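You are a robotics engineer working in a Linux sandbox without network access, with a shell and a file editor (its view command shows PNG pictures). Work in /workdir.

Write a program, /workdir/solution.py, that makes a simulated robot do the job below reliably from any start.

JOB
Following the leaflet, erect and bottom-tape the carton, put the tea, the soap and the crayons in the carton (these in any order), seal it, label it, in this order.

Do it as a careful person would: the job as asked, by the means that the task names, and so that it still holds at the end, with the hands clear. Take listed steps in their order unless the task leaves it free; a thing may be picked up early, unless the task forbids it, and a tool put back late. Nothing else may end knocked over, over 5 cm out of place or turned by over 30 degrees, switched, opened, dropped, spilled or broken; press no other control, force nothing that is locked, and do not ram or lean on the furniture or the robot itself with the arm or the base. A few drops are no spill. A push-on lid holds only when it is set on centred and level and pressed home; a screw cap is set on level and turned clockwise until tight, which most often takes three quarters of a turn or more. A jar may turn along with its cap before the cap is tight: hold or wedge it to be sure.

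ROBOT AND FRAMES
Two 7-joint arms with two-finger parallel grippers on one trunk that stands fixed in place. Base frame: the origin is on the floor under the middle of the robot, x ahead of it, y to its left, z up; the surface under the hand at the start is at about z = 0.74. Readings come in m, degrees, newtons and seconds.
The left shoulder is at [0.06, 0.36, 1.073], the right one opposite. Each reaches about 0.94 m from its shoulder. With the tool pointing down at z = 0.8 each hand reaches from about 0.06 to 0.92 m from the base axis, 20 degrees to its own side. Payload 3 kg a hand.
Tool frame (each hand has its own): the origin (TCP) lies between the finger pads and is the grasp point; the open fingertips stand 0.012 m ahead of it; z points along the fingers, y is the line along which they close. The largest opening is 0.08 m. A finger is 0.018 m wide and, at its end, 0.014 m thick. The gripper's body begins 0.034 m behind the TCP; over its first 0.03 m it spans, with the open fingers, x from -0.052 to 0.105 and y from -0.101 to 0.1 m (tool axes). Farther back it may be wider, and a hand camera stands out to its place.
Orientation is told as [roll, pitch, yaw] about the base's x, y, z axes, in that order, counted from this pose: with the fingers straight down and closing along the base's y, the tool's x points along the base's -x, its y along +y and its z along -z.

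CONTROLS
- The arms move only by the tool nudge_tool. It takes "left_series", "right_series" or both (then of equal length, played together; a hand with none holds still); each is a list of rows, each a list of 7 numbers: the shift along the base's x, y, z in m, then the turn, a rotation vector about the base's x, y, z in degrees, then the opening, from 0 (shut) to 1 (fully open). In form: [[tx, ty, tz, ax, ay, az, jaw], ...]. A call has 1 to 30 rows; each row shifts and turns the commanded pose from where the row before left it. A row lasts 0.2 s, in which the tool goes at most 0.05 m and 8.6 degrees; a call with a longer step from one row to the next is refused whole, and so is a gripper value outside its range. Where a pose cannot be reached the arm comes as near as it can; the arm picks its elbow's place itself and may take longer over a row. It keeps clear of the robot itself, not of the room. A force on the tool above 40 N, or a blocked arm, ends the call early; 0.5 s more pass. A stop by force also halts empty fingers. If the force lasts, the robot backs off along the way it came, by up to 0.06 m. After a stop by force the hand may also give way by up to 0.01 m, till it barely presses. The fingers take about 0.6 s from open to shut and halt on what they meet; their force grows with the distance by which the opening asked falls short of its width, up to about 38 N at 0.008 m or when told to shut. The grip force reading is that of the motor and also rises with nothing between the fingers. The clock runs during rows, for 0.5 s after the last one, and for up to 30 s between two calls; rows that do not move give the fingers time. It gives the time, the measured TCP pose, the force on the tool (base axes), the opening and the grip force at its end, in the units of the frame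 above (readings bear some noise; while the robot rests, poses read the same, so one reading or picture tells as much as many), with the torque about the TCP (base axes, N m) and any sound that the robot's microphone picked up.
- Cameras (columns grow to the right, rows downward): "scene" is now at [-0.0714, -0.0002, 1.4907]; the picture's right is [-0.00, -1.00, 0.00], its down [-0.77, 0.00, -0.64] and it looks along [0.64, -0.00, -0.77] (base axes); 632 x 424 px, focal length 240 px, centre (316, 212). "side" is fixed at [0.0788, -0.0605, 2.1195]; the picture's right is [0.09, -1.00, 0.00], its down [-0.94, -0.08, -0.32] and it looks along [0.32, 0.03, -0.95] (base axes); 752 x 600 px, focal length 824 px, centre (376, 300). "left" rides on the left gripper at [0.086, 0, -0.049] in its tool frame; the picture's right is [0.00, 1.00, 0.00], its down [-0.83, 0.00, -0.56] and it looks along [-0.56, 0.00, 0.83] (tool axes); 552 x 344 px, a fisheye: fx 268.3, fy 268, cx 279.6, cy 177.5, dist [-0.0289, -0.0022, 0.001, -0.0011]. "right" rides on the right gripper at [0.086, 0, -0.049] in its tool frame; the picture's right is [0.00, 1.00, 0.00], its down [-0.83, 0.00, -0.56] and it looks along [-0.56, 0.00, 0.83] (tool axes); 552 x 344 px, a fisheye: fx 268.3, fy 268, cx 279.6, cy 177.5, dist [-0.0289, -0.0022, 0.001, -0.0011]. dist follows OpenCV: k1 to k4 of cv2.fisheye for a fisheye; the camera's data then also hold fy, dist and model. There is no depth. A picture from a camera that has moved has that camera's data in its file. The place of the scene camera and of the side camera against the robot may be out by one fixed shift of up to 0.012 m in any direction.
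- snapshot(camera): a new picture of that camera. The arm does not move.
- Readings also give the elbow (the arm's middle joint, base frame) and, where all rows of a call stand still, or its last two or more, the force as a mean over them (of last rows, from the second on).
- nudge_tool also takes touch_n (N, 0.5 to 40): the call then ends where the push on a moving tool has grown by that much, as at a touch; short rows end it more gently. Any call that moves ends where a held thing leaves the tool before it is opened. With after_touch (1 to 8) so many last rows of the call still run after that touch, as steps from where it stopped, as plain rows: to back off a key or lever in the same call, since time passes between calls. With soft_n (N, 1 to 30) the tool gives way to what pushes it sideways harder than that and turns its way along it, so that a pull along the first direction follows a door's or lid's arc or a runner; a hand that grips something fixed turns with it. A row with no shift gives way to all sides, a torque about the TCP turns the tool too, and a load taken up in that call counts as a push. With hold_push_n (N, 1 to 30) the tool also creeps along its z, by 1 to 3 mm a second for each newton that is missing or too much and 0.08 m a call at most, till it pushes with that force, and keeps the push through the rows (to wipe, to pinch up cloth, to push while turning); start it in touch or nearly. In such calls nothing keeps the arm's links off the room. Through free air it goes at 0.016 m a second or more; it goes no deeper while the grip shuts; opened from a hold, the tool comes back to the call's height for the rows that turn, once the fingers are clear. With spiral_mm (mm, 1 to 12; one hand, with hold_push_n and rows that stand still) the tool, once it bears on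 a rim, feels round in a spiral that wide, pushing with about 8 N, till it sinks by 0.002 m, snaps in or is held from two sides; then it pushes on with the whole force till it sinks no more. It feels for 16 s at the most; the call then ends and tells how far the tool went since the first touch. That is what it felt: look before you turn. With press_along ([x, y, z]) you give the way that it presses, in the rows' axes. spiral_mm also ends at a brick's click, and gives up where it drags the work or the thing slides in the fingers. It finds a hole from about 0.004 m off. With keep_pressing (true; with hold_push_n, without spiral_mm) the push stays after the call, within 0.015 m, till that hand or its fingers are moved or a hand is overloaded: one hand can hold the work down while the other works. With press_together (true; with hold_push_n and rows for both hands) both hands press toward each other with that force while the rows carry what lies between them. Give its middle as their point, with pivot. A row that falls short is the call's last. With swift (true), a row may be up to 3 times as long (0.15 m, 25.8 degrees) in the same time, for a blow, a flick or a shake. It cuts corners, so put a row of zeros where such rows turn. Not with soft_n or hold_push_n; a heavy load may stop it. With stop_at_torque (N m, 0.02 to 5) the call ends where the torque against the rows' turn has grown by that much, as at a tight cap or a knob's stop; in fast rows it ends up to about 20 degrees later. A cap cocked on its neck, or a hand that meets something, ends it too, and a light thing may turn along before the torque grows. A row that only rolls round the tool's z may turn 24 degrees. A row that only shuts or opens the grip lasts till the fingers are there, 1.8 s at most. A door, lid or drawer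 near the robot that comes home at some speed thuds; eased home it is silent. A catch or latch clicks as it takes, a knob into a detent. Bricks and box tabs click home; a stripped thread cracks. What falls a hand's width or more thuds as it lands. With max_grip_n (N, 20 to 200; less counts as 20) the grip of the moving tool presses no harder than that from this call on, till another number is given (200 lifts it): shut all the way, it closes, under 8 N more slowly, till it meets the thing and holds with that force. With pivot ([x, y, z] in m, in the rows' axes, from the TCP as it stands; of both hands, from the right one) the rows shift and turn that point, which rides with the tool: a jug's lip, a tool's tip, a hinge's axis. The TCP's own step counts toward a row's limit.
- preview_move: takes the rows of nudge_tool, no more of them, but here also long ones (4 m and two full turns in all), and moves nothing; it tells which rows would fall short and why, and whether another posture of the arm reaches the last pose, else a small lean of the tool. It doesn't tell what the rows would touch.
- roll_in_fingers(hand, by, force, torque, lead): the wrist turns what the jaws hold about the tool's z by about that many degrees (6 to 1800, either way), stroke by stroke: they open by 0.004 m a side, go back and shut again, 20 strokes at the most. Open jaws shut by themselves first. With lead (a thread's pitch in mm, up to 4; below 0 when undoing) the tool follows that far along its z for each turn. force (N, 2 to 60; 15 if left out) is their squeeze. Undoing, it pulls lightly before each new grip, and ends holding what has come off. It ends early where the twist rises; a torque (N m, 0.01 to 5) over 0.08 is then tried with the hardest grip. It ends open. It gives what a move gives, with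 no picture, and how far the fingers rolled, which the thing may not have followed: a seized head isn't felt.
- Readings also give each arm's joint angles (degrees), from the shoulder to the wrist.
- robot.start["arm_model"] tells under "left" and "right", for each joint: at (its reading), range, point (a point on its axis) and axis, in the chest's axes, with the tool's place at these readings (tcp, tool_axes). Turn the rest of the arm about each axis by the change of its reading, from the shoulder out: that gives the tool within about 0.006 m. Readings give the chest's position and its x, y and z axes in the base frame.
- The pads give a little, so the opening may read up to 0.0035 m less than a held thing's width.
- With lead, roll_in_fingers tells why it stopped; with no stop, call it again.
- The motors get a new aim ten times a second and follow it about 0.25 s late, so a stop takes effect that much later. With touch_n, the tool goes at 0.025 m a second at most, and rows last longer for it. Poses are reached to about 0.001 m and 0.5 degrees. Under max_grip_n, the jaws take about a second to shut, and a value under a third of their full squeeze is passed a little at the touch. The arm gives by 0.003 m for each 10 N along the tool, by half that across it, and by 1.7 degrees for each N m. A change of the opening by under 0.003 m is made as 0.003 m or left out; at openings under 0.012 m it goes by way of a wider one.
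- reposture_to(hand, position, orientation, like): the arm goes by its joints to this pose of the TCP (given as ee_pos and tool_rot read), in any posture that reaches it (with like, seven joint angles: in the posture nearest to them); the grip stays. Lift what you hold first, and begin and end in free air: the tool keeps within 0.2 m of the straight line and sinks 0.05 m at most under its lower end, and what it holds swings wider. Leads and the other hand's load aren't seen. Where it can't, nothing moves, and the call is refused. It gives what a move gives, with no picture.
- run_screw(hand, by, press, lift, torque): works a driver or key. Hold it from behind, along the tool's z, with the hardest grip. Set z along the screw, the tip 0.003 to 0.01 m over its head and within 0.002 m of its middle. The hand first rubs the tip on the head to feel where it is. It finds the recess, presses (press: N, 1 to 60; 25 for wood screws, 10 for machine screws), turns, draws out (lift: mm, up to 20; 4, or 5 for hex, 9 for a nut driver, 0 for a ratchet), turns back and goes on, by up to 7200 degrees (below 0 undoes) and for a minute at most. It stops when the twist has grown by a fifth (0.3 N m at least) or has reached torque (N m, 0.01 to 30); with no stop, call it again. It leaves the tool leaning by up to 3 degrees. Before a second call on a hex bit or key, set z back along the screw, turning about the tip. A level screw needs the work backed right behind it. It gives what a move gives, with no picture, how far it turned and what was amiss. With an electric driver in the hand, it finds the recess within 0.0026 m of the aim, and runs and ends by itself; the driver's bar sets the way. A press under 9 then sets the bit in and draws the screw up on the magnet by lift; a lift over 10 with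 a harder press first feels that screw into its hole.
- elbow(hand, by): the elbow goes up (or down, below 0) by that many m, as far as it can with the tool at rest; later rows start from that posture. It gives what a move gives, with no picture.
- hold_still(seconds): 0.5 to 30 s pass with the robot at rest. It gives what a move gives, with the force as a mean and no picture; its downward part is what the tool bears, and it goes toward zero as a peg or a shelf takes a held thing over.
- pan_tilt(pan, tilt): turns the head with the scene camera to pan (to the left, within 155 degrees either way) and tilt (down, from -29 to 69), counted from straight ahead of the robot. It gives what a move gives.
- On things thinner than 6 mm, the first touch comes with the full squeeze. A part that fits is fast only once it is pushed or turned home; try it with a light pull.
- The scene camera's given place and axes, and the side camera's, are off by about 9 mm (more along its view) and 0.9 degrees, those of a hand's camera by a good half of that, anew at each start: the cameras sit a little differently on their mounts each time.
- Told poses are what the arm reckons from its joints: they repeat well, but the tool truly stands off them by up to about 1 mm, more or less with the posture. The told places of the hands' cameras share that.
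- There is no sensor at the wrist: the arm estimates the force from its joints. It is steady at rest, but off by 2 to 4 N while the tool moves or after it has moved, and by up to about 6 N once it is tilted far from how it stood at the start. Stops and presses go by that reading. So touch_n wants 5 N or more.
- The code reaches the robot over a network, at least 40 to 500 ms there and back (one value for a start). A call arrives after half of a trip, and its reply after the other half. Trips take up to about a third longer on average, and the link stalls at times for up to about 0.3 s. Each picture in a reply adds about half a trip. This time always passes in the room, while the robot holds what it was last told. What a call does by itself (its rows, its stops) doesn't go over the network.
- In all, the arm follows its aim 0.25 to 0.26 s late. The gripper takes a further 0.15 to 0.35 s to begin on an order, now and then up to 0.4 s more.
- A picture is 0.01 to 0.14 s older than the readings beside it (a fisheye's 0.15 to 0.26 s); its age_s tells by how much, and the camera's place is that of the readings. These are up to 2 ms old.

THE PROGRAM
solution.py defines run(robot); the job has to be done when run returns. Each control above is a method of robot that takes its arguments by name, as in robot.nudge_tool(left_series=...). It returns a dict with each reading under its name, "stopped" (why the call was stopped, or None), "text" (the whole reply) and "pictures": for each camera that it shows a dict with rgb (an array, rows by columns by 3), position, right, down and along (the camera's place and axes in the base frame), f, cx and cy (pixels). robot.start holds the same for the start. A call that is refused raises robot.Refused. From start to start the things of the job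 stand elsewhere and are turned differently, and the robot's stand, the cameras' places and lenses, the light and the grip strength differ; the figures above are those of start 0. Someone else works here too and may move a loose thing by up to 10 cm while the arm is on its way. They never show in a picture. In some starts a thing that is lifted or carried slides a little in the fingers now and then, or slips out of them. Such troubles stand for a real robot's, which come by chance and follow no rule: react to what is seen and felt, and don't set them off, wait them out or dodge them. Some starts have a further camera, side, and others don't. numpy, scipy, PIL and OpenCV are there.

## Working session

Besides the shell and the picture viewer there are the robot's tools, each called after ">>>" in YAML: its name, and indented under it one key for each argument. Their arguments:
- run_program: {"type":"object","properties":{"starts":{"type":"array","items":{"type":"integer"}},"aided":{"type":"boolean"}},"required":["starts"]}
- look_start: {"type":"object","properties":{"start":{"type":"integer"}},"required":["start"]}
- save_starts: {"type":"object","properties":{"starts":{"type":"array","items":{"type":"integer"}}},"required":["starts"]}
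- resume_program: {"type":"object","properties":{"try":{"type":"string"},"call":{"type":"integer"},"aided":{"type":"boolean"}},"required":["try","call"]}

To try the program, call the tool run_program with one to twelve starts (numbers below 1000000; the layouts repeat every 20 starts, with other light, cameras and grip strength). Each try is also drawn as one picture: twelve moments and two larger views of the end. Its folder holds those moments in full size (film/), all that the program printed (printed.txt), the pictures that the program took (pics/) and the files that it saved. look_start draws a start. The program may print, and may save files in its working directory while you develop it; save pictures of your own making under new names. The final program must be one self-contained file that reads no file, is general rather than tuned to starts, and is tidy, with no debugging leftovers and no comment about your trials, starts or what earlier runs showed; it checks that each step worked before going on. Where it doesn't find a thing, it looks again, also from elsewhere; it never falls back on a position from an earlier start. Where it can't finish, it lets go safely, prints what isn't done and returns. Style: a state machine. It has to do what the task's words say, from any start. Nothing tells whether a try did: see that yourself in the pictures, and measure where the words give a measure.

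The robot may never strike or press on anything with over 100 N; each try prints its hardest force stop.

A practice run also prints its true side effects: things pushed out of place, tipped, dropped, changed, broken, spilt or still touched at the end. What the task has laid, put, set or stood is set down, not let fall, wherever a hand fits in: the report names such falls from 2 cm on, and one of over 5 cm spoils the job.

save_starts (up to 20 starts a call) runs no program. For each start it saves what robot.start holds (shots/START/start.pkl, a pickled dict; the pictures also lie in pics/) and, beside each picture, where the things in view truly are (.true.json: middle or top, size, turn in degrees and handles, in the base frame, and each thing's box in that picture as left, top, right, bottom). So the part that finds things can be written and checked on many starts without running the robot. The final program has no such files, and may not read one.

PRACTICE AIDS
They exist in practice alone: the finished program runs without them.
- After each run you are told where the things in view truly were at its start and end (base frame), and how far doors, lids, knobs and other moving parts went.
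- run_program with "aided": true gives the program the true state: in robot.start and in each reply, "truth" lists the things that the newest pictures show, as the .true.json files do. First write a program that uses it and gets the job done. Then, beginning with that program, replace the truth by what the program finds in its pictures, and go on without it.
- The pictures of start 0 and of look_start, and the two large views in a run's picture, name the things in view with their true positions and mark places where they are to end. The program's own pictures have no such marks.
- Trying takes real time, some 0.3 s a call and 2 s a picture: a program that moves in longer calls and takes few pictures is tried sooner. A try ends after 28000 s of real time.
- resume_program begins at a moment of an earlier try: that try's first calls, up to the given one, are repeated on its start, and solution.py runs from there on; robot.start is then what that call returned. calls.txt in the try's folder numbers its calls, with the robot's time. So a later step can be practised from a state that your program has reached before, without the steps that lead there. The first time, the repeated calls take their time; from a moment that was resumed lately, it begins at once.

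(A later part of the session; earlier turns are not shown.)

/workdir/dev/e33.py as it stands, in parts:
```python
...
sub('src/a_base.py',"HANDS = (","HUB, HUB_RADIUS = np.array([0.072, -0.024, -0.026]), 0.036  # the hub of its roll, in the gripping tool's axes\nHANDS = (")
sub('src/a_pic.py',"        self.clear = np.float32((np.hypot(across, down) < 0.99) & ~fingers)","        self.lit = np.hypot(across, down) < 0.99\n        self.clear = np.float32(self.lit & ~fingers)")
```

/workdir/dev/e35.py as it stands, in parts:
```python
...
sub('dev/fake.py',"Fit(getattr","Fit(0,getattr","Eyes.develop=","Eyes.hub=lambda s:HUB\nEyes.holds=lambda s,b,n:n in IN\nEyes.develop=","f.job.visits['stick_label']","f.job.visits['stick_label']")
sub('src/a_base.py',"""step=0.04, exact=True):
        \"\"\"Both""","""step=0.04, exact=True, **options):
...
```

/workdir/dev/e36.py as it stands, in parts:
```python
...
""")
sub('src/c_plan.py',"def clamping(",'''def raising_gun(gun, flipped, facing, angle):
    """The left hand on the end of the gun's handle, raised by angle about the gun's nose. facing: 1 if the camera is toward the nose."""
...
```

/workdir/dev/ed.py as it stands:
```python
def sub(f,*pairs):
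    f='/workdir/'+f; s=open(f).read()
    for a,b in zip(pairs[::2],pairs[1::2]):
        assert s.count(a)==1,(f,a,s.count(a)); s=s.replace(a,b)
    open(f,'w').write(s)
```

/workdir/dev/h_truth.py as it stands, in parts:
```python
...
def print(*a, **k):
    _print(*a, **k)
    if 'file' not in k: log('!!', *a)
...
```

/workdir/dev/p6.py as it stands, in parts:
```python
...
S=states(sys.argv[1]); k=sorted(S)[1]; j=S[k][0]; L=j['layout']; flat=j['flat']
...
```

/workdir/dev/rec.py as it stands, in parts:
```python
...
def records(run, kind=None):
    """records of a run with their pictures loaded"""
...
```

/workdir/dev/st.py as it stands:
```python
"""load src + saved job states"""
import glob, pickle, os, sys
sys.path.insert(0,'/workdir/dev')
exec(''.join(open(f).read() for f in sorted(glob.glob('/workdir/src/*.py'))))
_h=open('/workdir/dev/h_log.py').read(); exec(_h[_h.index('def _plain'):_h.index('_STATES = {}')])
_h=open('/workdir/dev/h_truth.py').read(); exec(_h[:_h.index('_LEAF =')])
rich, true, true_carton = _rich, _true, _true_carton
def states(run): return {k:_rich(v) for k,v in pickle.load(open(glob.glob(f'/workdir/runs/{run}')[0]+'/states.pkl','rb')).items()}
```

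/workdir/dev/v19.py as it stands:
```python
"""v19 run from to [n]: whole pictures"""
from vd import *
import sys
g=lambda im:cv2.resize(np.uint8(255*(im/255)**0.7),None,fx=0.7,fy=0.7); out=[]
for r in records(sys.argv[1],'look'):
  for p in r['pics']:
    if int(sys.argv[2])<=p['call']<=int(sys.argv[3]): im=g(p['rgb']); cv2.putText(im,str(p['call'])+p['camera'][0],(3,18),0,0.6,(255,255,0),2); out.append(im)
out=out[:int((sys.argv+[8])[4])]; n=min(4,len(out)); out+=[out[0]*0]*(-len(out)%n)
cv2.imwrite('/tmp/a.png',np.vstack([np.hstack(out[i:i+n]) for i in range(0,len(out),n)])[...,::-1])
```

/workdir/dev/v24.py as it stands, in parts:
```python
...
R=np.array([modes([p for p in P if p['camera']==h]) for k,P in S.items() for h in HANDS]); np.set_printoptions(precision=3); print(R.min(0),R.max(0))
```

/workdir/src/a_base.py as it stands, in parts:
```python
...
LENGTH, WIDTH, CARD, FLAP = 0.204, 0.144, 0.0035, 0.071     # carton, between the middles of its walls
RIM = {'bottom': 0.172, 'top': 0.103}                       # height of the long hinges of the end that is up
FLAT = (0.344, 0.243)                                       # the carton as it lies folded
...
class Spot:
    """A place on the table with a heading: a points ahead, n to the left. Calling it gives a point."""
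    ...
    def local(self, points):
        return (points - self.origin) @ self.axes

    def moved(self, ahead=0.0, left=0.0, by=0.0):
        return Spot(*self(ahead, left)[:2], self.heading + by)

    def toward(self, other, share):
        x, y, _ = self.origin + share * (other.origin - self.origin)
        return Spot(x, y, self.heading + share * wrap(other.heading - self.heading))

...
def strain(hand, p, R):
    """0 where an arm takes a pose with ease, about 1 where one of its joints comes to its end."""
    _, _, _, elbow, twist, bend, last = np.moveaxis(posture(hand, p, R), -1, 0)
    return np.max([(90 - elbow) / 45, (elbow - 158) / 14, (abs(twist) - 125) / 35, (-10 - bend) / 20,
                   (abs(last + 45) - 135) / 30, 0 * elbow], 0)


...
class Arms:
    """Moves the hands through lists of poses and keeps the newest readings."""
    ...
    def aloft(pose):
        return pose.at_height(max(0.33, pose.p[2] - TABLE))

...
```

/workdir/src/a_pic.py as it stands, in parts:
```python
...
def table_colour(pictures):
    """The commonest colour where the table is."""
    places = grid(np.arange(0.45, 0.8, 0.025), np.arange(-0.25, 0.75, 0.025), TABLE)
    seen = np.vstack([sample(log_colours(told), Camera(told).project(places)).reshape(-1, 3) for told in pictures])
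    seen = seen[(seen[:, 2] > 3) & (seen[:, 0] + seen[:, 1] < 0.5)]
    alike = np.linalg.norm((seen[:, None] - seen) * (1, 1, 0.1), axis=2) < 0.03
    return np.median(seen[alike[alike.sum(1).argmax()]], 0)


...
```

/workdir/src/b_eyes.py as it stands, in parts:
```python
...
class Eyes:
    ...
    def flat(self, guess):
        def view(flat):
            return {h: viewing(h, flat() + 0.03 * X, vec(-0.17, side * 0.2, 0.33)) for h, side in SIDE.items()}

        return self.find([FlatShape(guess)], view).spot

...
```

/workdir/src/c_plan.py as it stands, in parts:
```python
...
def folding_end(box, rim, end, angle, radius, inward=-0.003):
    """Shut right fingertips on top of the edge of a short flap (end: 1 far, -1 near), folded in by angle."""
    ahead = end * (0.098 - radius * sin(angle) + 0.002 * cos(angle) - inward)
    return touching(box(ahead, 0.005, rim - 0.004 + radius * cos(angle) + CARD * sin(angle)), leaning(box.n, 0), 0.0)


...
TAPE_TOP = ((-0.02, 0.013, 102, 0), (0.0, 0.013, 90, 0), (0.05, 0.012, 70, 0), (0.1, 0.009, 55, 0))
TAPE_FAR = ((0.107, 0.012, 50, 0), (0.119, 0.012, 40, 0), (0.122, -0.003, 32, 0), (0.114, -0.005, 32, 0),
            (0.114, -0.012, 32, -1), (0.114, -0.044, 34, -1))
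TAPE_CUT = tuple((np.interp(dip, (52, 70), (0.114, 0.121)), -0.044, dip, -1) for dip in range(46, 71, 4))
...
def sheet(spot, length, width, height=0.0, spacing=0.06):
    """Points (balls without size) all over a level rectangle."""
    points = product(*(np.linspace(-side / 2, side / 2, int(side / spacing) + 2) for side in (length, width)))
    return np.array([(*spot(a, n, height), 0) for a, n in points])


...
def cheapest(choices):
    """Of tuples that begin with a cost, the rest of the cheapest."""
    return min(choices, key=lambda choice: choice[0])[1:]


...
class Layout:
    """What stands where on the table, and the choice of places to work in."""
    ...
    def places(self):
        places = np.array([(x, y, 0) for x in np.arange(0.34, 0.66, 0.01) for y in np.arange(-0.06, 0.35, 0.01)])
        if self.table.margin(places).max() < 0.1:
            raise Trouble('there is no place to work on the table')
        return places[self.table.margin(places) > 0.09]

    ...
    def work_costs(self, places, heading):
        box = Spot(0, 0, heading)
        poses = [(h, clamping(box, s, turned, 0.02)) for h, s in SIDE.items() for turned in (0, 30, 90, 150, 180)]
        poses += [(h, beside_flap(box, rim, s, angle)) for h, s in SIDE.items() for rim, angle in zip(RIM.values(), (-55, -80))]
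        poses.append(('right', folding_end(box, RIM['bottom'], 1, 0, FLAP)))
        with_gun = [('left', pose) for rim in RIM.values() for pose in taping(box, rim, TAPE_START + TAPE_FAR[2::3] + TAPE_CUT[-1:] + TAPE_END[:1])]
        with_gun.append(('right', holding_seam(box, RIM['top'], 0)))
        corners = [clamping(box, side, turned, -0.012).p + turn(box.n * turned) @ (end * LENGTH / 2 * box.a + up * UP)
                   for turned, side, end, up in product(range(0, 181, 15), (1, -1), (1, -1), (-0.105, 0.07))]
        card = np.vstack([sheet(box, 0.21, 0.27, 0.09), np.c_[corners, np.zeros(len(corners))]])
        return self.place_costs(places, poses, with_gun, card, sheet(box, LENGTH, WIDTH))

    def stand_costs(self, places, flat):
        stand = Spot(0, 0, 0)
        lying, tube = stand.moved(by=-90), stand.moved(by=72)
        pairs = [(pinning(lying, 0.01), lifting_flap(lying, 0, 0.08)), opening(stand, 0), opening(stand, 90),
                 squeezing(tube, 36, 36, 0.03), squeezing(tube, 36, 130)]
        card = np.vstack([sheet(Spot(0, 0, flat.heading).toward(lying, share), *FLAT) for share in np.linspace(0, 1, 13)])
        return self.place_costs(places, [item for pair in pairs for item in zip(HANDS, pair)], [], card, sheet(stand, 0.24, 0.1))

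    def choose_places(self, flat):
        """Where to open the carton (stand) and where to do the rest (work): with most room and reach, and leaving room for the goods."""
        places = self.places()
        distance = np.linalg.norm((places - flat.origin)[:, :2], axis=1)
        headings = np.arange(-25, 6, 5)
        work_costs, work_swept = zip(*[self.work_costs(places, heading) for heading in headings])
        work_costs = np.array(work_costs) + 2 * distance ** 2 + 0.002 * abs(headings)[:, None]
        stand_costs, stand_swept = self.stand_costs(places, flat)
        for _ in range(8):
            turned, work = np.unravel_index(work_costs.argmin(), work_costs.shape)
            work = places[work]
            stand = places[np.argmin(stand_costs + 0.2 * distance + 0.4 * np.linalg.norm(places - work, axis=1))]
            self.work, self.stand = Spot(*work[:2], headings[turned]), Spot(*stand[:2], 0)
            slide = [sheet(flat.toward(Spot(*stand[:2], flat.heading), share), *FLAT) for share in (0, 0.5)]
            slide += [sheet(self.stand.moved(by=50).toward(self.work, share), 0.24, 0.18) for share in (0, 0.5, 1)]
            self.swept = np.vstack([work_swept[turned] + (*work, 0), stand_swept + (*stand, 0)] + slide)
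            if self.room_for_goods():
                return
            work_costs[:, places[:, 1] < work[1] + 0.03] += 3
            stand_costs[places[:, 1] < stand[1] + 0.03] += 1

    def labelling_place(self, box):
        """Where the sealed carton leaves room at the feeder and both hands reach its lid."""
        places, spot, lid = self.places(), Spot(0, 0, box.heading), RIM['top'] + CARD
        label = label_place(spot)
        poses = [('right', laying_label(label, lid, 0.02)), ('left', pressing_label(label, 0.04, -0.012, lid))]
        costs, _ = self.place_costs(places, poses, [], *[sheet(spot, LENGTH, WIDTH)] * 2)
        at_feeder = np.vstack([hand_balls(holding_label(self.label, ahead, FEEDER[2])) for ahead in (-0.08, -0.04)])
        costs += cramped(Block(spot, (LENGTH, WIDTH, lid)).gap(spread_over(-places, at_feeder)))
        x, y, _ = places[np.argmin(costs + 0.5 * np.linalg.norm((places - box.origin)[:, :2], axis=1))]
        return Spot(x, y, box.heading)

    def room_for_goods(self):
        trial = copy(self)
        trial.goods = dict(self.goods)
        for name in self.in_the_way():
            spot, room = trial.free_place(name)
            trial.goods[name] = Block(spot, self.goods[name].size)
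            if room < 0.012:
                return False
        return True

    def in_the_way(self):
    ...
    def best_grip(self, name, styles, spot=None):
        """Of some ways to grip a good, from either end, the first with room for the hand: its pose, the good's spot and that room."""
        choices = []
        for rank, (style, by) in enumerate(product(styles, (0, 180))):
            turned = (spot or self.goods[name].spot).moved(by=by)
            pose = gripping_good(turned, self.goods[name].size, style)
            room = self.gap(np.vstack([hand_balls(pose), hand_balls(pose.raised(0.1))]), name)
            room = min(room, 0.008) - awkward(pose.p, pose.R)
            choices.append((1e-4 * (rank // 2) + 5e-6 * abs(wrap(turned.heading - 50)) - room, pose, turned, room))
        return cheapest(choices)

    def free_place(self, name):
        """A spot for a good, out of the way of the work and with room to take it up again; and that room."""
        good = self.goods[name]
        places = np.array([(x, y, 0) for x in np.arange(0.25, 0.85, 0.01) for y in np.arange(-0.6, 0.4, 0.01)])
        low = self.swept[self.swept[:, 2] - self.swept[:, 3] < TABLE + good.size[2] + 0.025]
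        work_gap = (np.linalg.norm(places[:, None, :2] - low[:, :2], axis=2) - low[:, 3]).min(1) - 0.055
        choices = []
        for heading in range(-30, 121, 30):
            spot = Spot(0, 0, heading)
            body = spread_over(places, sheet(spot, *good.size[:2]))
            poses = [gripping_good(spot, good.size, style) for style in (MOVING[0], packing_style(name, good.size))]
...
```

```bash
cd /workdir; export OMP_NUM_THREADS=1; python3 - <<'E'
import sys; sys.path.insert(0,'dev')
from ed import sub
sub('src/a_pic.py', '''    """The commonest colour where the table is."""''', '''    """The commonest colour where the table is, of those between the paper's and the card's."""''',
"""    seen = seen[(seen[:, 2] > 3) & (seen[:, 0] + seen[:, 1] < 0.5)]
""", """    seen = seen[seen[:, 2] > 3]
    warmth = seen[:, 0] + seen[:, 1]
    seen = seen[abs(warmth - np.percentile(warmth, 46)) < 0.1]
""")
E
Q=1 bash L 084_start84 160 190 | cut -c1-250 | grep -v "snapshots\|withdraw"; grep -n "out of reach" runs/084_start84/log.txt | head -2 | cut -c1-400; cat dev/p6.py; cat dev/F; cat dev/fake.py | head -80
```

```text
/workdir/runs/084_start84
160 fold_ends+8 t333 R F1,2,4 w0.0 q57,50,2,64,-2,66,-20 
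161 fold_ends+9 t334 R F0,0,3 w0.0 q57,51,2,65,-2,63,-19 
162 fold_ends+10 t337 R F0,0,0 w0.0 q60,44,0,65,0,70,-18 
== inspect @162
   see carton  489 287 -10 88 54 2.0 -40 -42  err 0.2 0.5 -0.4 0.3 -0.4 2.0 1.1 1.0 (0.91, 0.52, 63174, True)
== fold_ends @169
170 fold_ends+7 repos t351 L F0,-1,-1 w79.6 q-26,-1,-4,103,5,102,-33 R F-1,0,0 w79.6 q58,0,-1,112,0,55,1 
171 fold_ends+7 reposture_to REFUSED it found no way there; nothing moved
172 fold_ends+7 reposture_to REFUSED it found no way there; nothing moved
173 fold_ends+7 t354 R F-1,-1,0 w0.0 q51,55,0,32,0,90,-24 right hand out of reach, approached as far as the arm can: row 6 (row 6: the arm is stretched; short by 0.011 m and 1.0 degrees) 
174 fold_ends+7 elbow t355 L F0,0,0 w79.6 q-26,-1,-4,103,5,102,-33 R F-1,0,0 w0.0 q51,55,0,32,0,90,-24 right hand out of reach, approached as far as the arm can: row 1 
175 fold_ends+7 t356 L F0,0,0 w79.6 q-26,-1,-4,103,5,102,-33 R F0,-1,1 w0.0 q51,55,0,32,0,89,-24 right hand out of reach, approached as far as the arm can: row 1 (row 1: the arm is stretched
!! fold_ends: the right hand cannot reach its pose
== recover @175
== inspect @179
   see carton  489 287 -10 88 54 1.5 -40 -42  err 0.2 0.5 -0.4 0.3 -0.4 1.5 1.1 1.0 (0.91, 0.52, 63402, True)
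== fold_ends @185
186 fold_ends+7 repos t376 L F1,0,0 w79.6 q-27,-1,-3,103,5,102,-33 R F0,1,0 w80.0 q49,1,7,111,0,55,1 
187 fold_ends+7 reposture_to REFUSED it found no way there; nothing moved
188 fold_ends+7 reposture_to REFUSED it found no way there; nothing moved
189 fold_ends+7 t379 R F-1,0,0 w0.0 q50,54,2,34,-1,89,-24 right hand out of reach, approached as far as the arm can: row 6 (row 6: the arm is stretched; short by 0.011 m and 1.0 degrees) 
190 fold_ends+7 elbow t380 L F-1,0,0 w79.6 q-27,-1,-3,103,5,102,-33 R F-1,0,1 w0.0 q50,54,2,34,-1,89,-24 right hand out of reach, approached as far as the arm can: row 1 
176:173 fold_ends+7 nudge t354 R F-1,-1,0 w0.0 q51,55,0,32,0,90,-24 right hand out of reach, approached as far as the arm can: row 6 (row 6: the arm is stretched; short by 0.011 m and 1.0 degrees) 
177:174 fold_ends+7 elbow t355 L F0,0,0 w79.6 q-26,-1,-4,103,5,102,-33 R F-1,0,0 w0.0 q51,55,0,32,0,90,-24 right hand out of reach, approached as far as the arm can: row 1 
from st import *
import sys
np.set_printoptions(linewidth=220,suppress=True,precision=0)
S=states(sys.argv[1]); k=sorted(S)[1]; j=S[k][0]; L=j['layout']; flat=j['flat']
print('leaflet',L.leaflet.spot,'label',L.label,'gun',L.gun,'flat',flat,{n:g.spot for n,g in L.goods.items()}); print((L.table.corners*100).ravel())
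places=L.places()
for h in range(-45,6,10):
    c,_=L.work_costs(places,h); print(h,[(tuple((places[m][c[m].argmin()][:2]*100).round().astype(int).tolist()),round(float(c[m].min()),1)) for y in (-0.06,0.04,0.14,0.24) for m in [(places[:,1]>=y-1e-6)&(places[:,1]<y+0.1)]])
L.choose_places(flat); print(L.work,L.stand)
#!/bin/bash
cd /workdir/dev; (python3 fake.py "$@" 0 1 2 3 4 5 6 7 8 9 > /tmp/f1 2>&1 &  python3 fake.py "$@" 10 11 12 13 14 15 16 17 18 19 > /tmp/f2 2>&1; wait); cat /tmp/f1 /tmp/f2 | sed 's/ stand.*//; s/snapshots/pf/g; s/REFUSED/REF/g' | paste - - | cut -c1-420
"""kinematic dry run of the job with ideal perception"""
import sys; from p3 import *; import kin as K
st.LW=float(os.environ.get('LW',1))
class Fake:
    class Refused(Exception): pass
    def __init__(s,i):
        s.start=start(i); s.k={h:K.Kin(s.start,h) for h in HANDS}; s.q={h:s.k[h].q0.copy() for h in HANDS}
        s.c={h:s.k[h].fk(s.q[h])[:2] for h in HANDS}; s.w={h:0.08 for h in HANDS}; s.n=s.rows=s.pics=0; s.out=[]; s.start=s.reply()
    def reply(s):
        r=dict(s.start); r['text']='time'
        for h in HANDS:
            p,R=s.c[h]; r[h+'_ee_pos']=list(p); r[h+'_tool_rot']=list(Rotation.from_matrix(R@DOWN).as_euler('xyz',degrees=True)); r[h+'_joint angles']=list(s.q[h])
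            r[h+'_wrist_force']=[0,0,30+10*s.n]; r[h+'_grasp_force']=25; r[h+'_width']=max(s.w[h],({'take_gun':0.022,'tape':0.022} if h=='left' else {'make_room':0.05,'pack':0.05}).get(getattr(getattr(s,'job',0),'state',0),0.003))
        return r
    def snapshot(s,camera): s.pics+=1; return s.start
    def hold_still(s,seconds): return s.reply()
    def reposture_to(s,hand,position,orientation,like): 
        c=vec(*position),Rotation.from_euler('xyz',orientation,degrees=True).as_matrix()@DOWN; k=s.k[hand]
        q,e=k.ik(np.clip(like,k.lim[:,0],k.lim[:,1]),*c,n=80); o='left' if hand=='right' else 'right'; So=s.k[o].spheres(s.q[o],s.w[o])
        Q=np.linspace(s.q[hand],q,9); g=min(K.gap(k.spheres(a,s.w[hand]),So) for a in Q); P=np.array([k.fk(a)[0] for a in Q]); sink=min(P[0,2],P[-1,2])-P[:,2].min()
        wide=np.linalg.norm(P-np.linspace(P[0],P[-1],9),axis=1).max()
        g=K.gap(k.spheres(q,s.w[hand]),So)
        if e>0.002 or g<0.006: s.note(f' REFUSED{hand[0]}(e{e*1000:.0f} g{g*1000:.0f} s{sink*1000:.0f})'); raise s.Refused
        if 'gun' in s.job.state and s.w['left']==0 and hand=='left' and wide>0.06: s.note(f' wide{wide*1000:.0f}')
        s.q[hand]=q; s.c[hand]=c; s.rows+=12; return s.reply()
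    def elbow(s,hand,by):
        k=s.k[hand]
        for _ in range(80):
            p,R,P,A=k.fk(s.q[hand]); n=np.linalg.svd(np.c_[np.cross(A,p-P),A].T)[2][-1]
            C=[k.ik(s.q[hand]+d*n,*s.c[hand])[0] for d in(5,-5)]; Z=[k.fk(c)[2][3,2] for c in C]
            if max(Z)<P[3,2]+3e-4: break
            s.q[hand]=C[np.argmax(Z)]
        return s.reply()
    def note(s,m):
        f=sys._getframe(); J=s.job
        while f.f_code.co_qualname.startswith(('Fake','Arms')) or f.f_code.co_name=='roll': f=f.f_back
        if m: s.out.append(f'{J.state}/{f.f_code.co_name if f.f_code.co_name!=J.state else ""}+{f.f_lineno-f.f_code.co_firstlineno}{m}')
    def nudge_tool(s,**kw):
        s.n+=1; rows={h:kw[h+'_series'] for h in HANDS if h+'_series' in kw}; g=o=1; jump=0; lims=set(); err={h:0 for h in HANDS}; J=s.job
        for i in range(len(next(iter(rows.values())))):
            s.rows+=1
            for h in rows:
                r=np.array(rows[h][i]); assert np.linalg.norm(r[:3])<=0.05 and np.linalg.norm(r[3:6])<=8.6 and 0<=r[6]<=1
                s.c[h]=s.c[h][0]+r[:3],turn(r[3:6])@s.c[h][1]; s.w[h]=0.08*r[6]
                q=s.q[h].copy()
                s.q[h],e=s.k[h].ik(q,*s.c[h]); err[h]=max(err[h],e); jump=max(jump,abs(q-s.q[h]).max()); lims|={f'{h[0]}{j+1}' for j in range(7) if abs(s.q[h][j]-s.k[h].lim[j]).min()<0.5}
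            S=[s.k[h].spheres(s.q[h],s.w[h]) for h in HANDS]; gun=J.state in('tape','return_gun','take_gun')
            if gun and s.w['left']==0: p,R=s.c['left']; S[0]=np.vstack([S[0]]+[[*(p+R@b[:3]),b[3]] for b in np.array([(-0.105,0,0,0.02),(-0.06,0,0,0.02),(0.05,-0.04,0,0.035),(0.095,-0.04,0,0.035),(0.072,0,0,0.035),(0.16,0.03,0,0.027)])])
            g=min(g,K.gap(*S))
            if J.layout:
                B=J.layout.fixed_blocks()[:2 if 'label' in J.state else 3]+([] if gun else gun_blocks(J.layout.gun))+([] if J.state in('pack','make_room') else list(J.layout.goods.values()))
                G=[b.gap(np.vstack(S)) for b in B]
                if min(G)<o: o,which=min(G),f"{np.argmin(G)}s{B[np.argmin(G)].gap(np.vstack(S)[:,None]).argmin()}"
        m=''.join([f' gap{g*1000:.0f}' if g<0.003 else '',f' ob{which}:{o*1000:.0f}' if o<0.004 else '']+[f' {h[0]}err{e*1000:.0f}{np.round(s.q[h]).astype(int) if "-q" in sys.argv else ""}' for h,e in err.items() if e>0.003])
        s.note(m+''.join(' '+l for l in sorted(lims))+(f' jump{jump:.0f}' if jump>50 else '')+(''.join(str(np.round(s.q[h]).astype(int)) for h in rows)+'\n' if '-'+J.state in sys.argv else ''))
        return s.reply()
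Shape.fit=lambda s,p,t=None:Fit(0,getattr(s,'size',0)==GOODS.get(s.name),s.guess,vec(*s.rest),s)
Eyes.hub=lambda s:HUB
Eyes.holds=lambda s,b,n:n in IN
Eyes.develop=lambda s,v:None
_c=Eyes.carton; Eyes.carton=lambda s,*g:_c(s,g[0])
Eyes.share=lambda s,c,p:{'card':0,'paper':f.job.visits['stick_label']}.get(c,c in IN if c in GOODS else 1)
_pack=Job.pack
def pack(s):
    n=next(iter(s.layout.goods)); r=_pack(s)
    if r=='inspect': IN.add(n)
    return r
Job.pack=pack
_drag=Job.drag
def drag(s,n):
    _drag(s,n); g=s.layout.goods[n]; sh=s.layout.best_drag(n)[1]; g.spot=Spot(*(g.spot.origin+sh)[:2],g.spot.heading); f.out.append(f'DRAG{n}/{sh.round(2)}')
Job.drag=drag
st.print=lambda m:m.startswith('The c') or f.out.append('!!'+m+'/')
for i in [int(a) for a in sys.argv[1:] if a[0]!='-']:
    L,flat,_=layout(i); L.__class__=Layout; Eyes.survey=lambda s:([s.snapshots(p) for p in s.OVERVIEWS],(L,flat))[1]; IN=set()
    f=Fake(i); f.job=Job(f); f.job.run(); seen=Counter(); out=[]
    only=os.environ.get('ONLY','')
    for o in f.out:
        k=o.split('/')[0]; seen[k]+=1
        if (seen[k]<=int(os.environ.get('MAX',2)) or '\n' in o) and (not only or k in only): out.append(o)
```

```bash
cd /workdir/dev; export OMP_NUM_THREADS=1; python3 p6.py 084_start84; cat p3.py | head -40; python3 - <<'E'
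from st import *
import glob
for d in sorted(glob.glob('/workdir/runs/0[4-8]*'),key=lambda d:int(d.split('start')[1])%20):
    try: S=states(d.split('/')[-1])
    except Exception as e: continue
    k=sorted(S)
    if k[0]!=0 or len(k)<2 or not S[k[1]][0]['layout']: continue
    L=S[k[1]][0]['layout']
    if L.work: print(int(d.split('start')[1])%20,d[-11:-8].strip('/'),'%d,%d,%d'%(L.work.x*100+.5,round(L.work.y*100),L.work.heading),end=' | ')
E
```

```text
leaflet (0.908, 0.179) heading -2.6 label (0.601, -0.144) heading 24.9 gun (0.648, 0.633) heading 1.9 flat (0.629, 0.392) heading 0.3 {'tea': (0.535, 0.150) heading 35.8, 'soap': (0.570, 0.040) heading -18.6, 'crayons': (0.454, -0.149) heading -42.4}
[ 37. -29. 107. -29. 107.  85.  38.  86.]
-45 [((49, 3), 37.3), ((47, 13), 24.4), ((48, 23), 14.1), ((48, 30), 11.5)]
-35 [((47, 3), 13.5), ((48, 6), 12.9), ((49, 14), 18.4), ((48, 33), 24.5)]
-25 [((48, 3), 2.9), ((49, 7), 2.0), ((50, 14), 2.7), ((50, 24), 6.8)]
-15 [((49, 3), 1.3), ((50, 13), 0.2), ((50, 14), 0.2), ((49, 24), 1.7)]
-5 [((49, 1), 1.8), ((52, 13), 0.5), ((52, 14), 0.4), ((48, 24), 2.8)]
5 [((50, 1), 2.1), ((49, 4), 2.7), ((54, 14), 3.3), ((52, 33), 6.1)]
(0.490, 0.280) heading -10.0 (0.490, 0.250) heading 0.0
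import sys,time; from st import *; from truth import things, start; import cam
_h=open('h_truth.py').read(); exec([l for l in _h.splitlines() if l.startswith('_LEAF')][0]); import st
def layout(i):
    T=things(i); p=cam.load(f'../shots/{i}/pics/000_scene'); S=lambda n,d=0:Spot(*T[n]['centre'][:2],T[n]['yaw']+d)
    G={0:(0.57,0.45,14),3:(0.55,0.52,14),8:(0.57,0.6,14),11:(0.62,0.66,12),12:(0.63,0.47,8),14:(0.62,0.51,-17),16:(0.62,0.48,16)}
    gun=S('red tape gun') if 'red tape gun' in T else Spot(*G[i])
    c=T['carton inside']; flat=Spot(*c['top'][:2],c['yaw']).moved(0.071,0.044)
    tab=Table.__new__(Table); tab.corners=st._table_from_scene(p)
    return Layout(tab,S('leaflet',90) if 'leaflet' in T else Spot(*_LEAF[tuple(T['return waybill']['centre'][:2])]),S('return waybill',90),gun,{n:Block(S(n,90),GOODS[n]) for n in GOODS}),flat,p
if __name__=="__main__":
  st.LW=float(os.environ.get("LW",1))
  ims=[]
  for i in [int(a) for a in sys.argv[1:]] or range(20):
    L,flat,p=layout(i); t=time.time(); L.choose_places(flat); t=time.time()-t
    res=0.004; im=cam.ortho(p,[0,0,0.74],[0,-1,0],[1,0,0],(-0.75,0.55),(0.2,1.05),res,0).copy(); px=lambda q:(int((0.75-q[1])/res),int((1.05-q[0])/res))
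    poly=lambda P,c:cv2.polylines(im,[np.array([px(q) for q in P])],True,c,1); rect=lambda s,l,w,c:poly([s(a*l/2,n*w/2) for a,n in((1,1),(1,-1),(-1,-1),(-1,1))],c)
    poly(L.table.corners,(0,255,0)); rect(L.work,0.207,0.147,(0,0,255)); rect(L.stand,0.243,0.344,(0,160,255)); rect(L.leaflet.spot,0.193,0.42,(255,0,0)); mv=L.in_the_way(); gr=[]; rooms=[]
    for n in mv:
        s=L.free_place(n)
        if isinstance(s,tuple): rooms.append(round(s[1]*1000)); s=s[0]
        L.goods[n].spot=s; rect(s,*GOODS[n][:2],(255,0,255))
    still=L.in_the_way()
    for n in list(GOODS): gr.append(round(1000*L.best_grip(n,[PACKING[n]])[2])); del L.goods[n]
    print(i,L.work,'stand',L.stand.origin[:2].round(2),[n[0] for n in mv],rooms,still,gr,L.labelling_place(L.work),f'{t:.1f}s')
    cv2.putText(im,str(i),(3,205),0,0.6,(255,255,0),2); ims.append(im)
  cam.show(ims,5)
0 070 48,-4,0 | 0 068 48,-4,0 | 0 073 48,-4,0 | 0 06 46,-7,0 | 0 064 45,-4,0 | 1 064 37,-7,0 | 1 073 39,-6,0 | 1 068 39,-6,0 | 1 070 39,-6,0 | 2 073 45,24,-10 | 2 070 45,24,-10 | 2 064 44,19,-15 | 3 084 49,12,-15 | 3 04 46,18,-20 | 3 073 49,12,-15 | 4 070 51,15,-10 | 4 064 50,13,-10 | 4 068 51,15,-10 | 4 084 49,28,-10 | 5 073 51,14,-10 | 6 073 34,21,-45 | 6 06 38,13,-35 | 6 064 37,13,-35 | 6 084 44,13,-20 | 6 070 43,13,-20 | 7 084 46,-5,0 | 8 064 45,17,-20 | 8 073 47,23,-10 | 9 084 49,10,-15 | 9 064 46,-3,0 | 10 084 54,6,0 | 11 068 45,25,-10 | 11 064 43,-4,0 | 11 070 45,25,-10 | 11 073 45,25,-10 | 12 073 54,6,0 | 13 084 51,15,-10 | 13 062 50,-4,0 | 13 064 51,7,-5 | 14 084 54,4,5 | 15 064 40,-6,0 | 15 084 45,-2,-15 | 15 073 45,-2,-15 | 16 084 53,4,5 | 17 064 35,-7,0 | 17 073 35,-6,0 | 17 062 35,-7,0 | 18 084 44,-6,0 | 19 084 43,3,-20 | 19 064 41,6,-25 | 19 073 40,29,-10 | 
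```

```bash
cd /workdir; export OMP_NUM_THREADS=1; python3 - <<'E'
import sys; sys.path.insert(0,'dev')
from ed import sub
s=open('src/c_plan.py').read()
a=s.index("        for _ in range(8):\n            turned, work"); b=s.index("    def labelling_place")
s=s[:a]+'''        choices = []
        for _ in range(8):
            turned, work = np.unravel_index(work_costs.argmin(), work_costs.shape)
            work = places[work]
            costs = stand_costs + 0.2 * distance + 0.4 * np.linalg.norm(places - work, axis=1)
            stand = places[costs.argmin()]
            self.work, self.stand = Spot(*work[:2], headings[turned]), Spot(*stand[:2], 0)
            slide = [sheet(flat.toward(Spot(*stand[:2], flat.heading), share), *FLAT) for share in (0, 0.5)]
            slide += [sheet(self.stand.moved(by=50).toward(self.work, share), 0.24, 0.18) for share in (0, 0.5, 1)]
            self.swept = np.vstack([work_swept[turned] + (*work, 0), stand_swept + (*stand, 0)] + slide)
            lack = max(0.012 - self.room_for_goods(), 0)
            choices.append((work_costs.min() + costs.min() + (lack / 0.005) ** 2, self.work, self.stand, self.swept))
            if not lack:
                break
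            work_costs[:, places[:, 1] < work[1] + 0.03] += 100
            stand_costs[places[:, 1] < stand[1] + 0.03] += 1
        self.work, self.stand, self.swept = cheapest(choices)

'''+s[b:]
open('src/c_plan.py','w').write(s)
sub('src/c_plan.py', """        trial = copy(self)
        trial.goods = dict(self.goods)
""", """        trial, least = copy(self), 1
        trial.goods = dict(self.goods)
""", """            if room < 0.012:
                return False
        return True
""", """            least = min(least, room)
        return least
""", """        poses.append(('right', folding_end(box, RIM['bottom'], 1, 0, FLAP)))
""", """        poses.append(('right', Arms.aloft(folding_end(box, RIM['bottom'], 1, 0, FLAP))))
""")
sub('src/a_base.py', "return np.max([(90 - elbow) / 45, ", "return np.max([(90 - elbow) / 45, (65 - elbow) / 20, ")
E
cat > dev/p7.py <<'E'
from st import *
import st,sys
_c=cheapest
def ch(c):
    c=list(c)
    if len(c[0])==4 and isinstance(c[0][1],Spot): print('   ',*['%.0f,%.0f,%d/%.0f,%.0f c%.1f r%.0f |'%(100*w.x,100*w.y,w.heading,100*s.x,100*s.y,k,1000*r) for (k,w,s,_),r in zip(c,R)])
    return _c(c)
st.cheapest=ch; _r=Layout.room_for_goods
def rg(s): R.append(min(_r(s),0.03)); return R[-1]
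Layout.room_for_goods=rg
for run in sys.argv[1:]:
    S=states(run); k=sorted(S)[1]; j=S[k][0]; L=j['layout']; R=[]; print(run,end=''); L.choose_places(j['flat'])
E
cd dev; python3 p7.py 084_start84 $(cd ../runs; ls -d 073_start{62,68,71,61,77,60} 084_start{66,79,87,75})
```

```text
084_start84    51,14,-10/51,15 c0.5 r11 | 50,17,-10/51,18 c0.7 r11 | 49,20,-10/50,21 c1.5 r11 | 47,24,-15/50,21 c6.4 r11 | 49,27,-10/49,25 c10.9 r28 |
073_start60    48,-4,0/48,-4 c0.1 r30 |
073_start61    39,-6,0/43,5 c1.3 r30 |
073_start62    45,21,-15/47,18 c1.9 r30 |
073_start68    47,21,-15/46,23 c1.3 r30 |
073_start71    45,22,-15/47,20 c2.0 r30 |
073_start77    35,-6,0/40,8 c2.6 r30 |
084_start66    44,13,-20/43,16 c3.8 r30 |
084_start75    45,-2,-15/43,7 c0.6 r30 |
084_start79    43,3,-20/43,16 c3.8 r30 |
084_start87    46,-5,0/47,-4 c0.1 r30 |
```

```bash
cd /workdir; f(){ bash L $1 $2 $3 | grep -v "snapshots\|roller\|hold_\|repos" | sed 's/heard: //; s/ (.*//; s/ t[0-9]* / /' | cut -c1-110; }; f 084_start96 257 350 | sed -n '3,4p;18,52p'; echo; f 084_start96 371 440 | sed -n '3,4p;22,37p'
```

```text
   see carton  529 39 5.2 86 88 88 52 50  err -1.8 0.2 0.2 -1.2 -0.6 -0.6 -0.5 -2.6
   see slip 0 0.3
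283 tape+25 L F-1,0,5 w21.9 
284 roll+1 L F-1,0,4 w21.9 rip 
287 tape+30 R F-1,-1,1 w24.0 rip 
   see slip 2 2.9
290 roll+1 L F-2,0,7 w21.9 rip, rip, rip, rip 
291 roll+1 L F-1,-1,5 w21.9 rip, rip 
294 tape+34 R F0,-1,1 w24.0 
295 tape+35 R F-1,-1,0 w24.0 
296 tape+35 R F-3,-1,7 w24.0 
297 tape+35 R F-4,-2,14 w24.0 
298 tape+35 R F-6,-2,18 w24.0 
   see slip 2 3.0
301 roll+1 L F2,-1,5 w21.9 rip, rip 
302 roll+1 L F2,-1,8 w22.5 
305 roll+1 L F2,-1,7 w23.7 rip 
308 roll+1 L F2,2,8 w24.0 
311 roll+1 L F2,-1,11 w24.3 rip 
314 roll+1 L F4,0,15 w24.6 
317 roll+1 L F4,1,19 w24.9 
320 roll+1 L F4,1,24 w25.5 rip 
323 roll+1 L F5,2,27 w26.4 
326 roll+1 L F0,0,-4 w21.9 snap 
329 tape+44 R F-2,0,-1 w24.0 
331 tape+44 R F0,-1,0 w80.1 
== return_gun @331
332 return_gun+2 L F1,-1,-4 w21.9 
335 return_gun+8 L F-1,0,-4 w21.9 
336 return_gun+9 L F0,0,1 w0.0 stopped in row 5
337 return_gun+10 L F0,0,1 w44.4 
338 return_gun+11 L F1,-1,0 w44.4 
== check_gun @338
   see gun  599 460 8.4 False err 0.1 1.3 0.4
== inspect @343
   see carton  528 39 7.0 87 90 90 90 90  err -1.0 0.4 0.2 -0.2 0.0 0.0 -0.4 -0.3
== check_tape @350

   see carton  527 39 6.8 87 90 90 90 90  err -2.0 0.4 -0.0 -0.7 0.0 0.0 -0.4 -0.3
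   see slip 0 0.1
404 roll+1 L F-2,-1,8 w21.9 rip, rip, rip, rip 
405 roll+1 L F-1,-2,4 w21.9 rip, rip 
408 tape+34 R F0,-1,1 w24.3 
409 tape+35 R F0,-1,2 w24.3 
410 tape+35 R F-2,-1,8 w24.3 
411 tape+35 R F-4,-1,15 w24.3 
412 tape+35 R F-5,-2,19 w24.3 
   see slip 2 2.7
415 roll+1 L F8,2,-2 w25.5 rip, rip 
416 roll+1 L F7,1,-1 w25.5 rip 
419 roll+1 L F7,0,-5 w25.5 
422 roll+1 L F9,0,-4 w25.5 snap 
425 roll+1 L F1,0,-5 w23.1 
428 tape+44 R F0,0,-2 w24.3 
430 tape+44 R F0,0,0 w80.1 
== return_gun @430
```

```bash
cd /workdir/dev; export OMP_NUM_THREADS=1; sed -n 80,110p h_truth.py; cat > v25.py <<'E'
"""true roller (ahead, height, dip) per roll"""
from vd import *
import sys,glob
for d in sorted(glob.glob('/workdir/runs/'+sys.argv[1])):
    run=d.split('/')[-1]; S=states(run); T=[(k,S[k][0]['carton']) for k in sorted(S) if S[k][0]['state']=='tape']; last=None
    for r in records(run,'hub'):
        hand,what=rich(r['args']); g=r['T'].get('red tape gun'); call=r['pics'][0]['call']
        if what=='grip' or not g or not [t for t in T if t[0]<=call]: continue
        k,C=[t for t in T if t[0]<=call][-1]
        if k!=last: print('\n'+run[9:],k,C.end[0],end=' '); last=k; n=0
        c,h=(C.box.local(np.array(v))[[0,2]] for v in (g['centre'],g['handles'][0])); c,h=complex(*c),complex(*h)
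        u=(c-h)/complex(0.0925,-0.016); u/=abs(u); ro=c+u*complex(0.142,0.053); n+=1
        if n in map(int,sys.argv[2:]): print('%d:%.0f,%.0f,%.0f'%(n,ro.real*1000,(ro.imag-RIM[C.end])*1000,np.angle(-u,deg=True)),end='  ')
E
python3 v25.py '084*' 1 2 3 4 5 6 7 8
```

```text
def print(*a, **k):
    _print(*a, **k)
    if 'file' not in k: log('!!', *a)
def _hubshot(job, what='roll'):
    job.eyes.glance('left'); _record('hub', _LAST[0], (job.arms.pose('left'), what), {'red tape gun': _T['red tape gun']})
_grip = Arms.grip
def _grip2(self, hand, jaw):
    w = _grip(self, hand, jaw); f = _sys._getframe(1)
    if f.f_code.co_name == 'lift_gun' and _T: _hubshot(f.f_locals['self'], 'grip')
    return w
Arms.grip = _grip2
_tape = Job.tape
def _tape2(self):
    inner = self.arms.move; out = []
    def move(hand, *p, **k):
        h0 = len(self.arms.heard); inner(hand, *p, **k)
        if hand == 'left' and _T and _sys._getframe(1).f_code.co_name == 'roll':
            _hubshot(self); g = _T['red tape gun']; c, h = (self.carton.box.local(np.array(v)) for v in (g['centre'], g['handles'][0]))
            log('   roller', round(1000 * (c[1] - 1.52 * (h - c)[1] + 0.077 * self.arms.aim['left'].R[:, 1] @ self.carton.box.n)))
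    self.arms.move = move
    try: return _tape(self)
    finally: del self.arms.move
Job.tape = _tape2

63 237 b 1:-127,-51,96  2:-112,-3,95  3:-96,20,102  4:-42,12,113  5:91,12,53  6:117,-49,36  7:116,-48,47  8:119,-49,52  
63 497 t 1:-126,-51,96  2:-112,-3,96  3:-94,19,102  4:-43,12,112  5:91,12,53  6:118,-49,36  7:120,-50,49  8:149,83,85  
66 218 b 1:-127,-52,95  2:-111,-4,96  3:-93,20,103  4:-42,13,113  5:90,12,52  6:119,-53,37  7:121,-52,49  8:165,83,90  
66 656 t 1:-128,-52,95  2:-112,-5,96  3:-94,19,102  4:-40,13,114  5:90,11,52  6:117,-52,36  7:116,-49,47  8:119,-51,52  
75 237 b 1:-128,-51,96  2:-113,-3,95  3:-95,20,102  4:-43,13,113  5:91,12,53  6:115,-47,35  7:116,-47,47  8:116,-46,51  
75 496 t 1:-129,-53,95  2:-112,-3,96  3:-95,19,102  4:-44,13,112  5:91,12,53  6:116,-50,36  7:115,-48,47  8:134,80,80  
79 277 b 1:-128,-51,95  2:-112,-2,96  3:-95,21,102  4:-45,13,112  5:94,12,54  6:116,-43,35  7:115,-43,46  8:119,-44,51  
79 564 t 1:-129,-51,95  2:-112,-0,96  3:-96,21,102  4:-45,13,112  5:93,12,54  6:117,-46,36  7:117,-45,47  8:157,84,88  
87 260 b 1:-128,-52,96  2:-110,0,97  3:-95,21,102  4:-44,12,113  5:92,12,53  6:119,-50,37  7:120,-48,48  8:161,84,90  
87 595 t 1:-127,-51,96  2:-110,0,97  3:-96,21,102  4:-43,13,113  5:90,12,53  
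87 684 t 1:-127,-51,96  2:-108,2,97  3:-96,20,102  4:-46,12,112  5:94,11,53  6:120,-47,36  7:121,-48,48  8:163,85,90  
89 216 b 1:-127,-52,96  2:-111,-4,96  3:-96,20,102  4:-45,13,112  5:90,12,53  6:116,-48,35  7:116,-47,47  8:118,-48,52  
89 546 t 1:-129,-52,95  2:-109,-3,97  3:-95,19,102  4:-45,12,112  5:92,12,53  6:119,-48,35  7:120,-49,48  8:122,-49,52  
90 264 b 1:-130,-55,95  2:-110,-4,97  3:-95,18,102  4:-35,12,115  5:85,12,52  6:115,-41,33  7:116,-42,45  8:119,-43,50  
90 456 b 1:-130,-52,95  2:-110,-1,97  3:-96,20,102  
90 626 b 1:-127,-53,96  2:-109,-4,97  3:-95,18,102  4:-34,13,115  5:91,12,53  6:61,13,11  7:43,12,19  8:36,12,21  
90 943 t 1:-127,-53,96  2:-112,-4,96  3:-95,18,102  4:-38,13,115  5:92,11,54  6:69,12,12  7:51,13,20  8:47,11,23  
90 1043 t 1:-130,-55,95  2:-110,-5,97  3:-95,17,102  4:-33,14,116  5:93,11,54  6:66,12,12  7:48,13,19  8:42,12,22  
93 258 b 1:-129,-49,95  2:-113,-1,96  3:-96,22,102  4:-45,13,112  5:94,11,54  6:74,13,12  7:61,12,21  8:54,12,24  
93 374 b 1:-130,-50,95  2:-111,3,97  3:-96,24,102  4:-45,13,112  5:92,13,53  6:113,-43,34  7:114,-44,46  8:114,-44,50  
93 687 t 1:-128,-49,95  2:-112,1,96  3:-96,24,102  4:-43,13,113  5:93,12,53  6:116,-45,35  7:117,-46,47  8:118,-45,51  
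96 257 b 1:-129,-52,95  2:-112,-3,96  3:-95,20,102  4:-43,13,113  5:95,11,54  6:76,12,13  7:59,11,21  8:53,12,24  
96 371 b 1:-129,-52,95  2:-112,-3,96  3:-95,20,102  4:-45,12,112  5:93,12,53  6:115,-43,34  7:117,-45,47  8:117,-43,51  
96 654 t 1:-129,-53,95  2:-112,-2,96  3:-95,20,102  4:-44,14,113  5:94,11,54  6:117,-45,35  7:118,-45,47  8:122,-46,52  
98 237 b 1:-127,-50,96  2:-112,-4,96  3:-94,20,102  4:-44,12,113  5:89,12,52  6:116,-49,36  7:117,-50,48  8:160,82,89  
98 491 t 1:-129,-53,95  2:-113,-5,96  3:-95,19,102  4:-42,13,113  5:89,12,52  6:116,-50,36  7:117,-50,48  8:119,-50,52  
```

```bash
cd /workdir; export OMP_NUM_THREADS=1; python3 - <<'E'
import sys; sys.path.insert(0,'dev')
from ed import sub
sub('src/c_plan.py', """(0.122, -0.003, 32, 0), (0.114, -0.005, 32, 0),
            (0.114, -0.012, 32, -1), (0.114, -0.044, 34, -1))""", """(0.122, -0.003, 32, 0), (0.113, -0.006, 32, 0),
            (0.113, -0.014, 32, -0.1), (0.113, -0.028, 33, -1), (0.114, -0.044, 34, -1))""")
E
cat > dev/x24.py <<'E'
TAPE_FAR = tuple((a + 0.003 * (i > 1), *r) for i, (a, *r) in enumerate(TAPE_FAR))
E
./B resume=84_96@257 stop=turn_over,take_gun extra=dev/x24.py
```

```text
(no output)
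```

>>> resume_program:
  try: "084_start96"
  call: 257
  aided: true

```text
start 96: the program ran to its end; ended at 656 s after 104 calls; force stops 0; side effects: none; picture: runs/085_start96/film.png
truly, at the start (base frame, m): carton middle [0.507, 0.292, 0.742], turned -4.0 degrees; tea middle [0.621, -0.004, 0.77], turned 48.0 degrees; carton inside top [0.503, 0.248, 0.813], turned -4.0 degrees; soap middle [0.419, 0.041, 0.757], turned -17.0 degrees; crayons middle [0.443, -0.099, 0.754], turned -70.0 degrees; return waybill middle [0.504, -0.304, 0.815], turned -114.0 degrees; label feeder middle [0.528, -0.315, 0.777], turned -114.0 degrees; carton left wall middle [0.477, 0.294, 0.748], turned to 2.0 degrees (shut 90.0, open 0.0); carton back wall middle [0.646, 0.282, 0.751], turned to 178.0 degrees (shut 90.0, open 0.0); carton left top flap middle [0.483, 0.377, 0.748], turned to 0.0 degrees (shut 90.0, open 0.0); carton front top flap middle [0.513, 0.378, 0.742], turned to 0.0 degrees (shut 90.0, open 0.0); carton back top flap middle [0.652, 0.368, 0.751], turned to 0.0 degrees (shut 90.0, open 0.0); carton left bottom flap middle [0.471, 0.212, 0.748], turned to 0.0 degrees (shut 90.0, open 0.0); carton front bottom flap middle [0.5, 0.206, 0.742], turned to 0.0 degrees (shut 90.0, open 0.0); carton back bottom flap middle [0.64, 0.196, 0.751], turned to 0.0 degrees (shut 90.0, open 0.0); red tape gun middle [0.601, 0.482, 0.769], turned 7.0 degrees
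truly, at the end (base frame, m): carton middle [0.525, 0.112, 0.861], turned -174.0 degrees; tea middle [0.711, -0.21, 0.77], turned -121.0 degrees; carton inside top [0.533, 0.041, 0.906], turned -174.0 degrees; soap middle [0.69, -0.319, 0.757], turned 30.0 degrees; crayons middle [0.79, -0.3, 0.754], turned 0.0 degrees; return waybill middle [0.504, -0.304, 0.815], turned -114.0 degrees; carton left bottom flap middle [0.595, 0.049, 0.908], turned to 90.0 degrees (shut 90.0, open 0.0); carton left wall middle [0.631, 0.051, 0.861], turned to 87.3 degrees (shut 90.0, open 0.0); carton back bottom flap middle [0.53, 0.004, 0.912], turned to 90.3 degrees (shut 90.0, open 0.0); carton back wall middle [0.534, -0.031, 0.861], turned to 92.7 degrees (shut 90.0, open 0.0); carton front bottom flap middle [0.529, 0.077, 0.912], turned to 90.3 degrees (shut 90.0, open 0.0); leaflet middle [0.907, 0.01, 0.873], turned -82.0 degrees; carton left top flap middle [0.631, 0.051, 0.779], turned to -0.9 degrees (shut 90.0, open 0.0); carton right bottom flap middle [0.464, 0.032, 0.908], turned to 90.0 degrees (shut 90.0, open 0.0); carton back top flap middle [0.534, -0.03, 0.775], turned to 1.8 degrees (shut 90.0, open 0.0); carton right wall middle [0.428, 0.029, 0.861], turned to 87.3 degrees (shut 90.0, open 0.0)
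truly, parts that move: carton left wall turns from 90 (shut) to 0 (open) degrees: 2 at the start, 2 to 135 on the way, 87.3 at the end; carton back wall turns from 90 (shut) to 0 (open) degrees: 178 at the start, 45 to 178 on the way, 92.7 at the end; carton left top flap turns from 90 (shut) to 0 (open) degrees: 0 at the start, -1.1 to 0 on the way, -0.9 at the end; carton front top flap turns from 90 (shut) to 0 (open) degrees: 0 at the start, 0 to 3 on the way, 1.4 at the end; carton back top flap turns from 90 (shut) to 0 (open) degrees: 0 at the start, -1.2 to 6.3 on the way, 1.8 at the end; carton left bottom flap turns from 90 (shut) to 0 (open) degrees: 0 at the start, 0 to 112 on the way, 90 at the end; carton front bottom flap turns from 90 (shut) to 0 (open) degrees: 0 at the start, -77.7 to 91 on the way, 90.3 at the end; carton back bottom flap turns from 90 (shut) to 0 (open) degrees: 0 at the start, -79.3 to 90.3 on the way, 90.3 at the end
return_gun: stopped in row 19 (left hand): the held thing left the tool; the commanded pose is now the measured one
stopped at turn_over
```

```bash
cd /workdir; bash T 085; grep "share" runs/085*/log.txt; grep -h "share <genexpr>\|share taped" runs/084*/log.txt | awk '{printf "%s ", $4}'; python3 dev/v19.py '085*' 325 400 4
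```

```text
96@257 (1,-0.3) 0,-2[5] -8,-5rr[-5] -1,-3[-6] (3,2.6) p-2 p-2 p0 p5r -2,5r[-2] (3,2.6) -2,7rrrrr -2,6rr[-3] (3,2.5) 10,-2rr 7,-2[-1] 9,-5r[-1] 9,-3S[-1] 1,-5[-3]
   share <genexpr> tape 1.0
   share <genexpr> tape 0.164
0.997 0.273 0.685 0.296 0.983 0.288 0.725 0.303 0.987 0.171 0.663 0.264 0.982 0.106 0.951 0.18 1.0 0.438 0.7 0.404 0.997 0.299 0.826 0.28 1.0 0.391 0.898 0.386 1.0 0.132 0.764 0.308 1.0 0.289 0.658 0.321 
```

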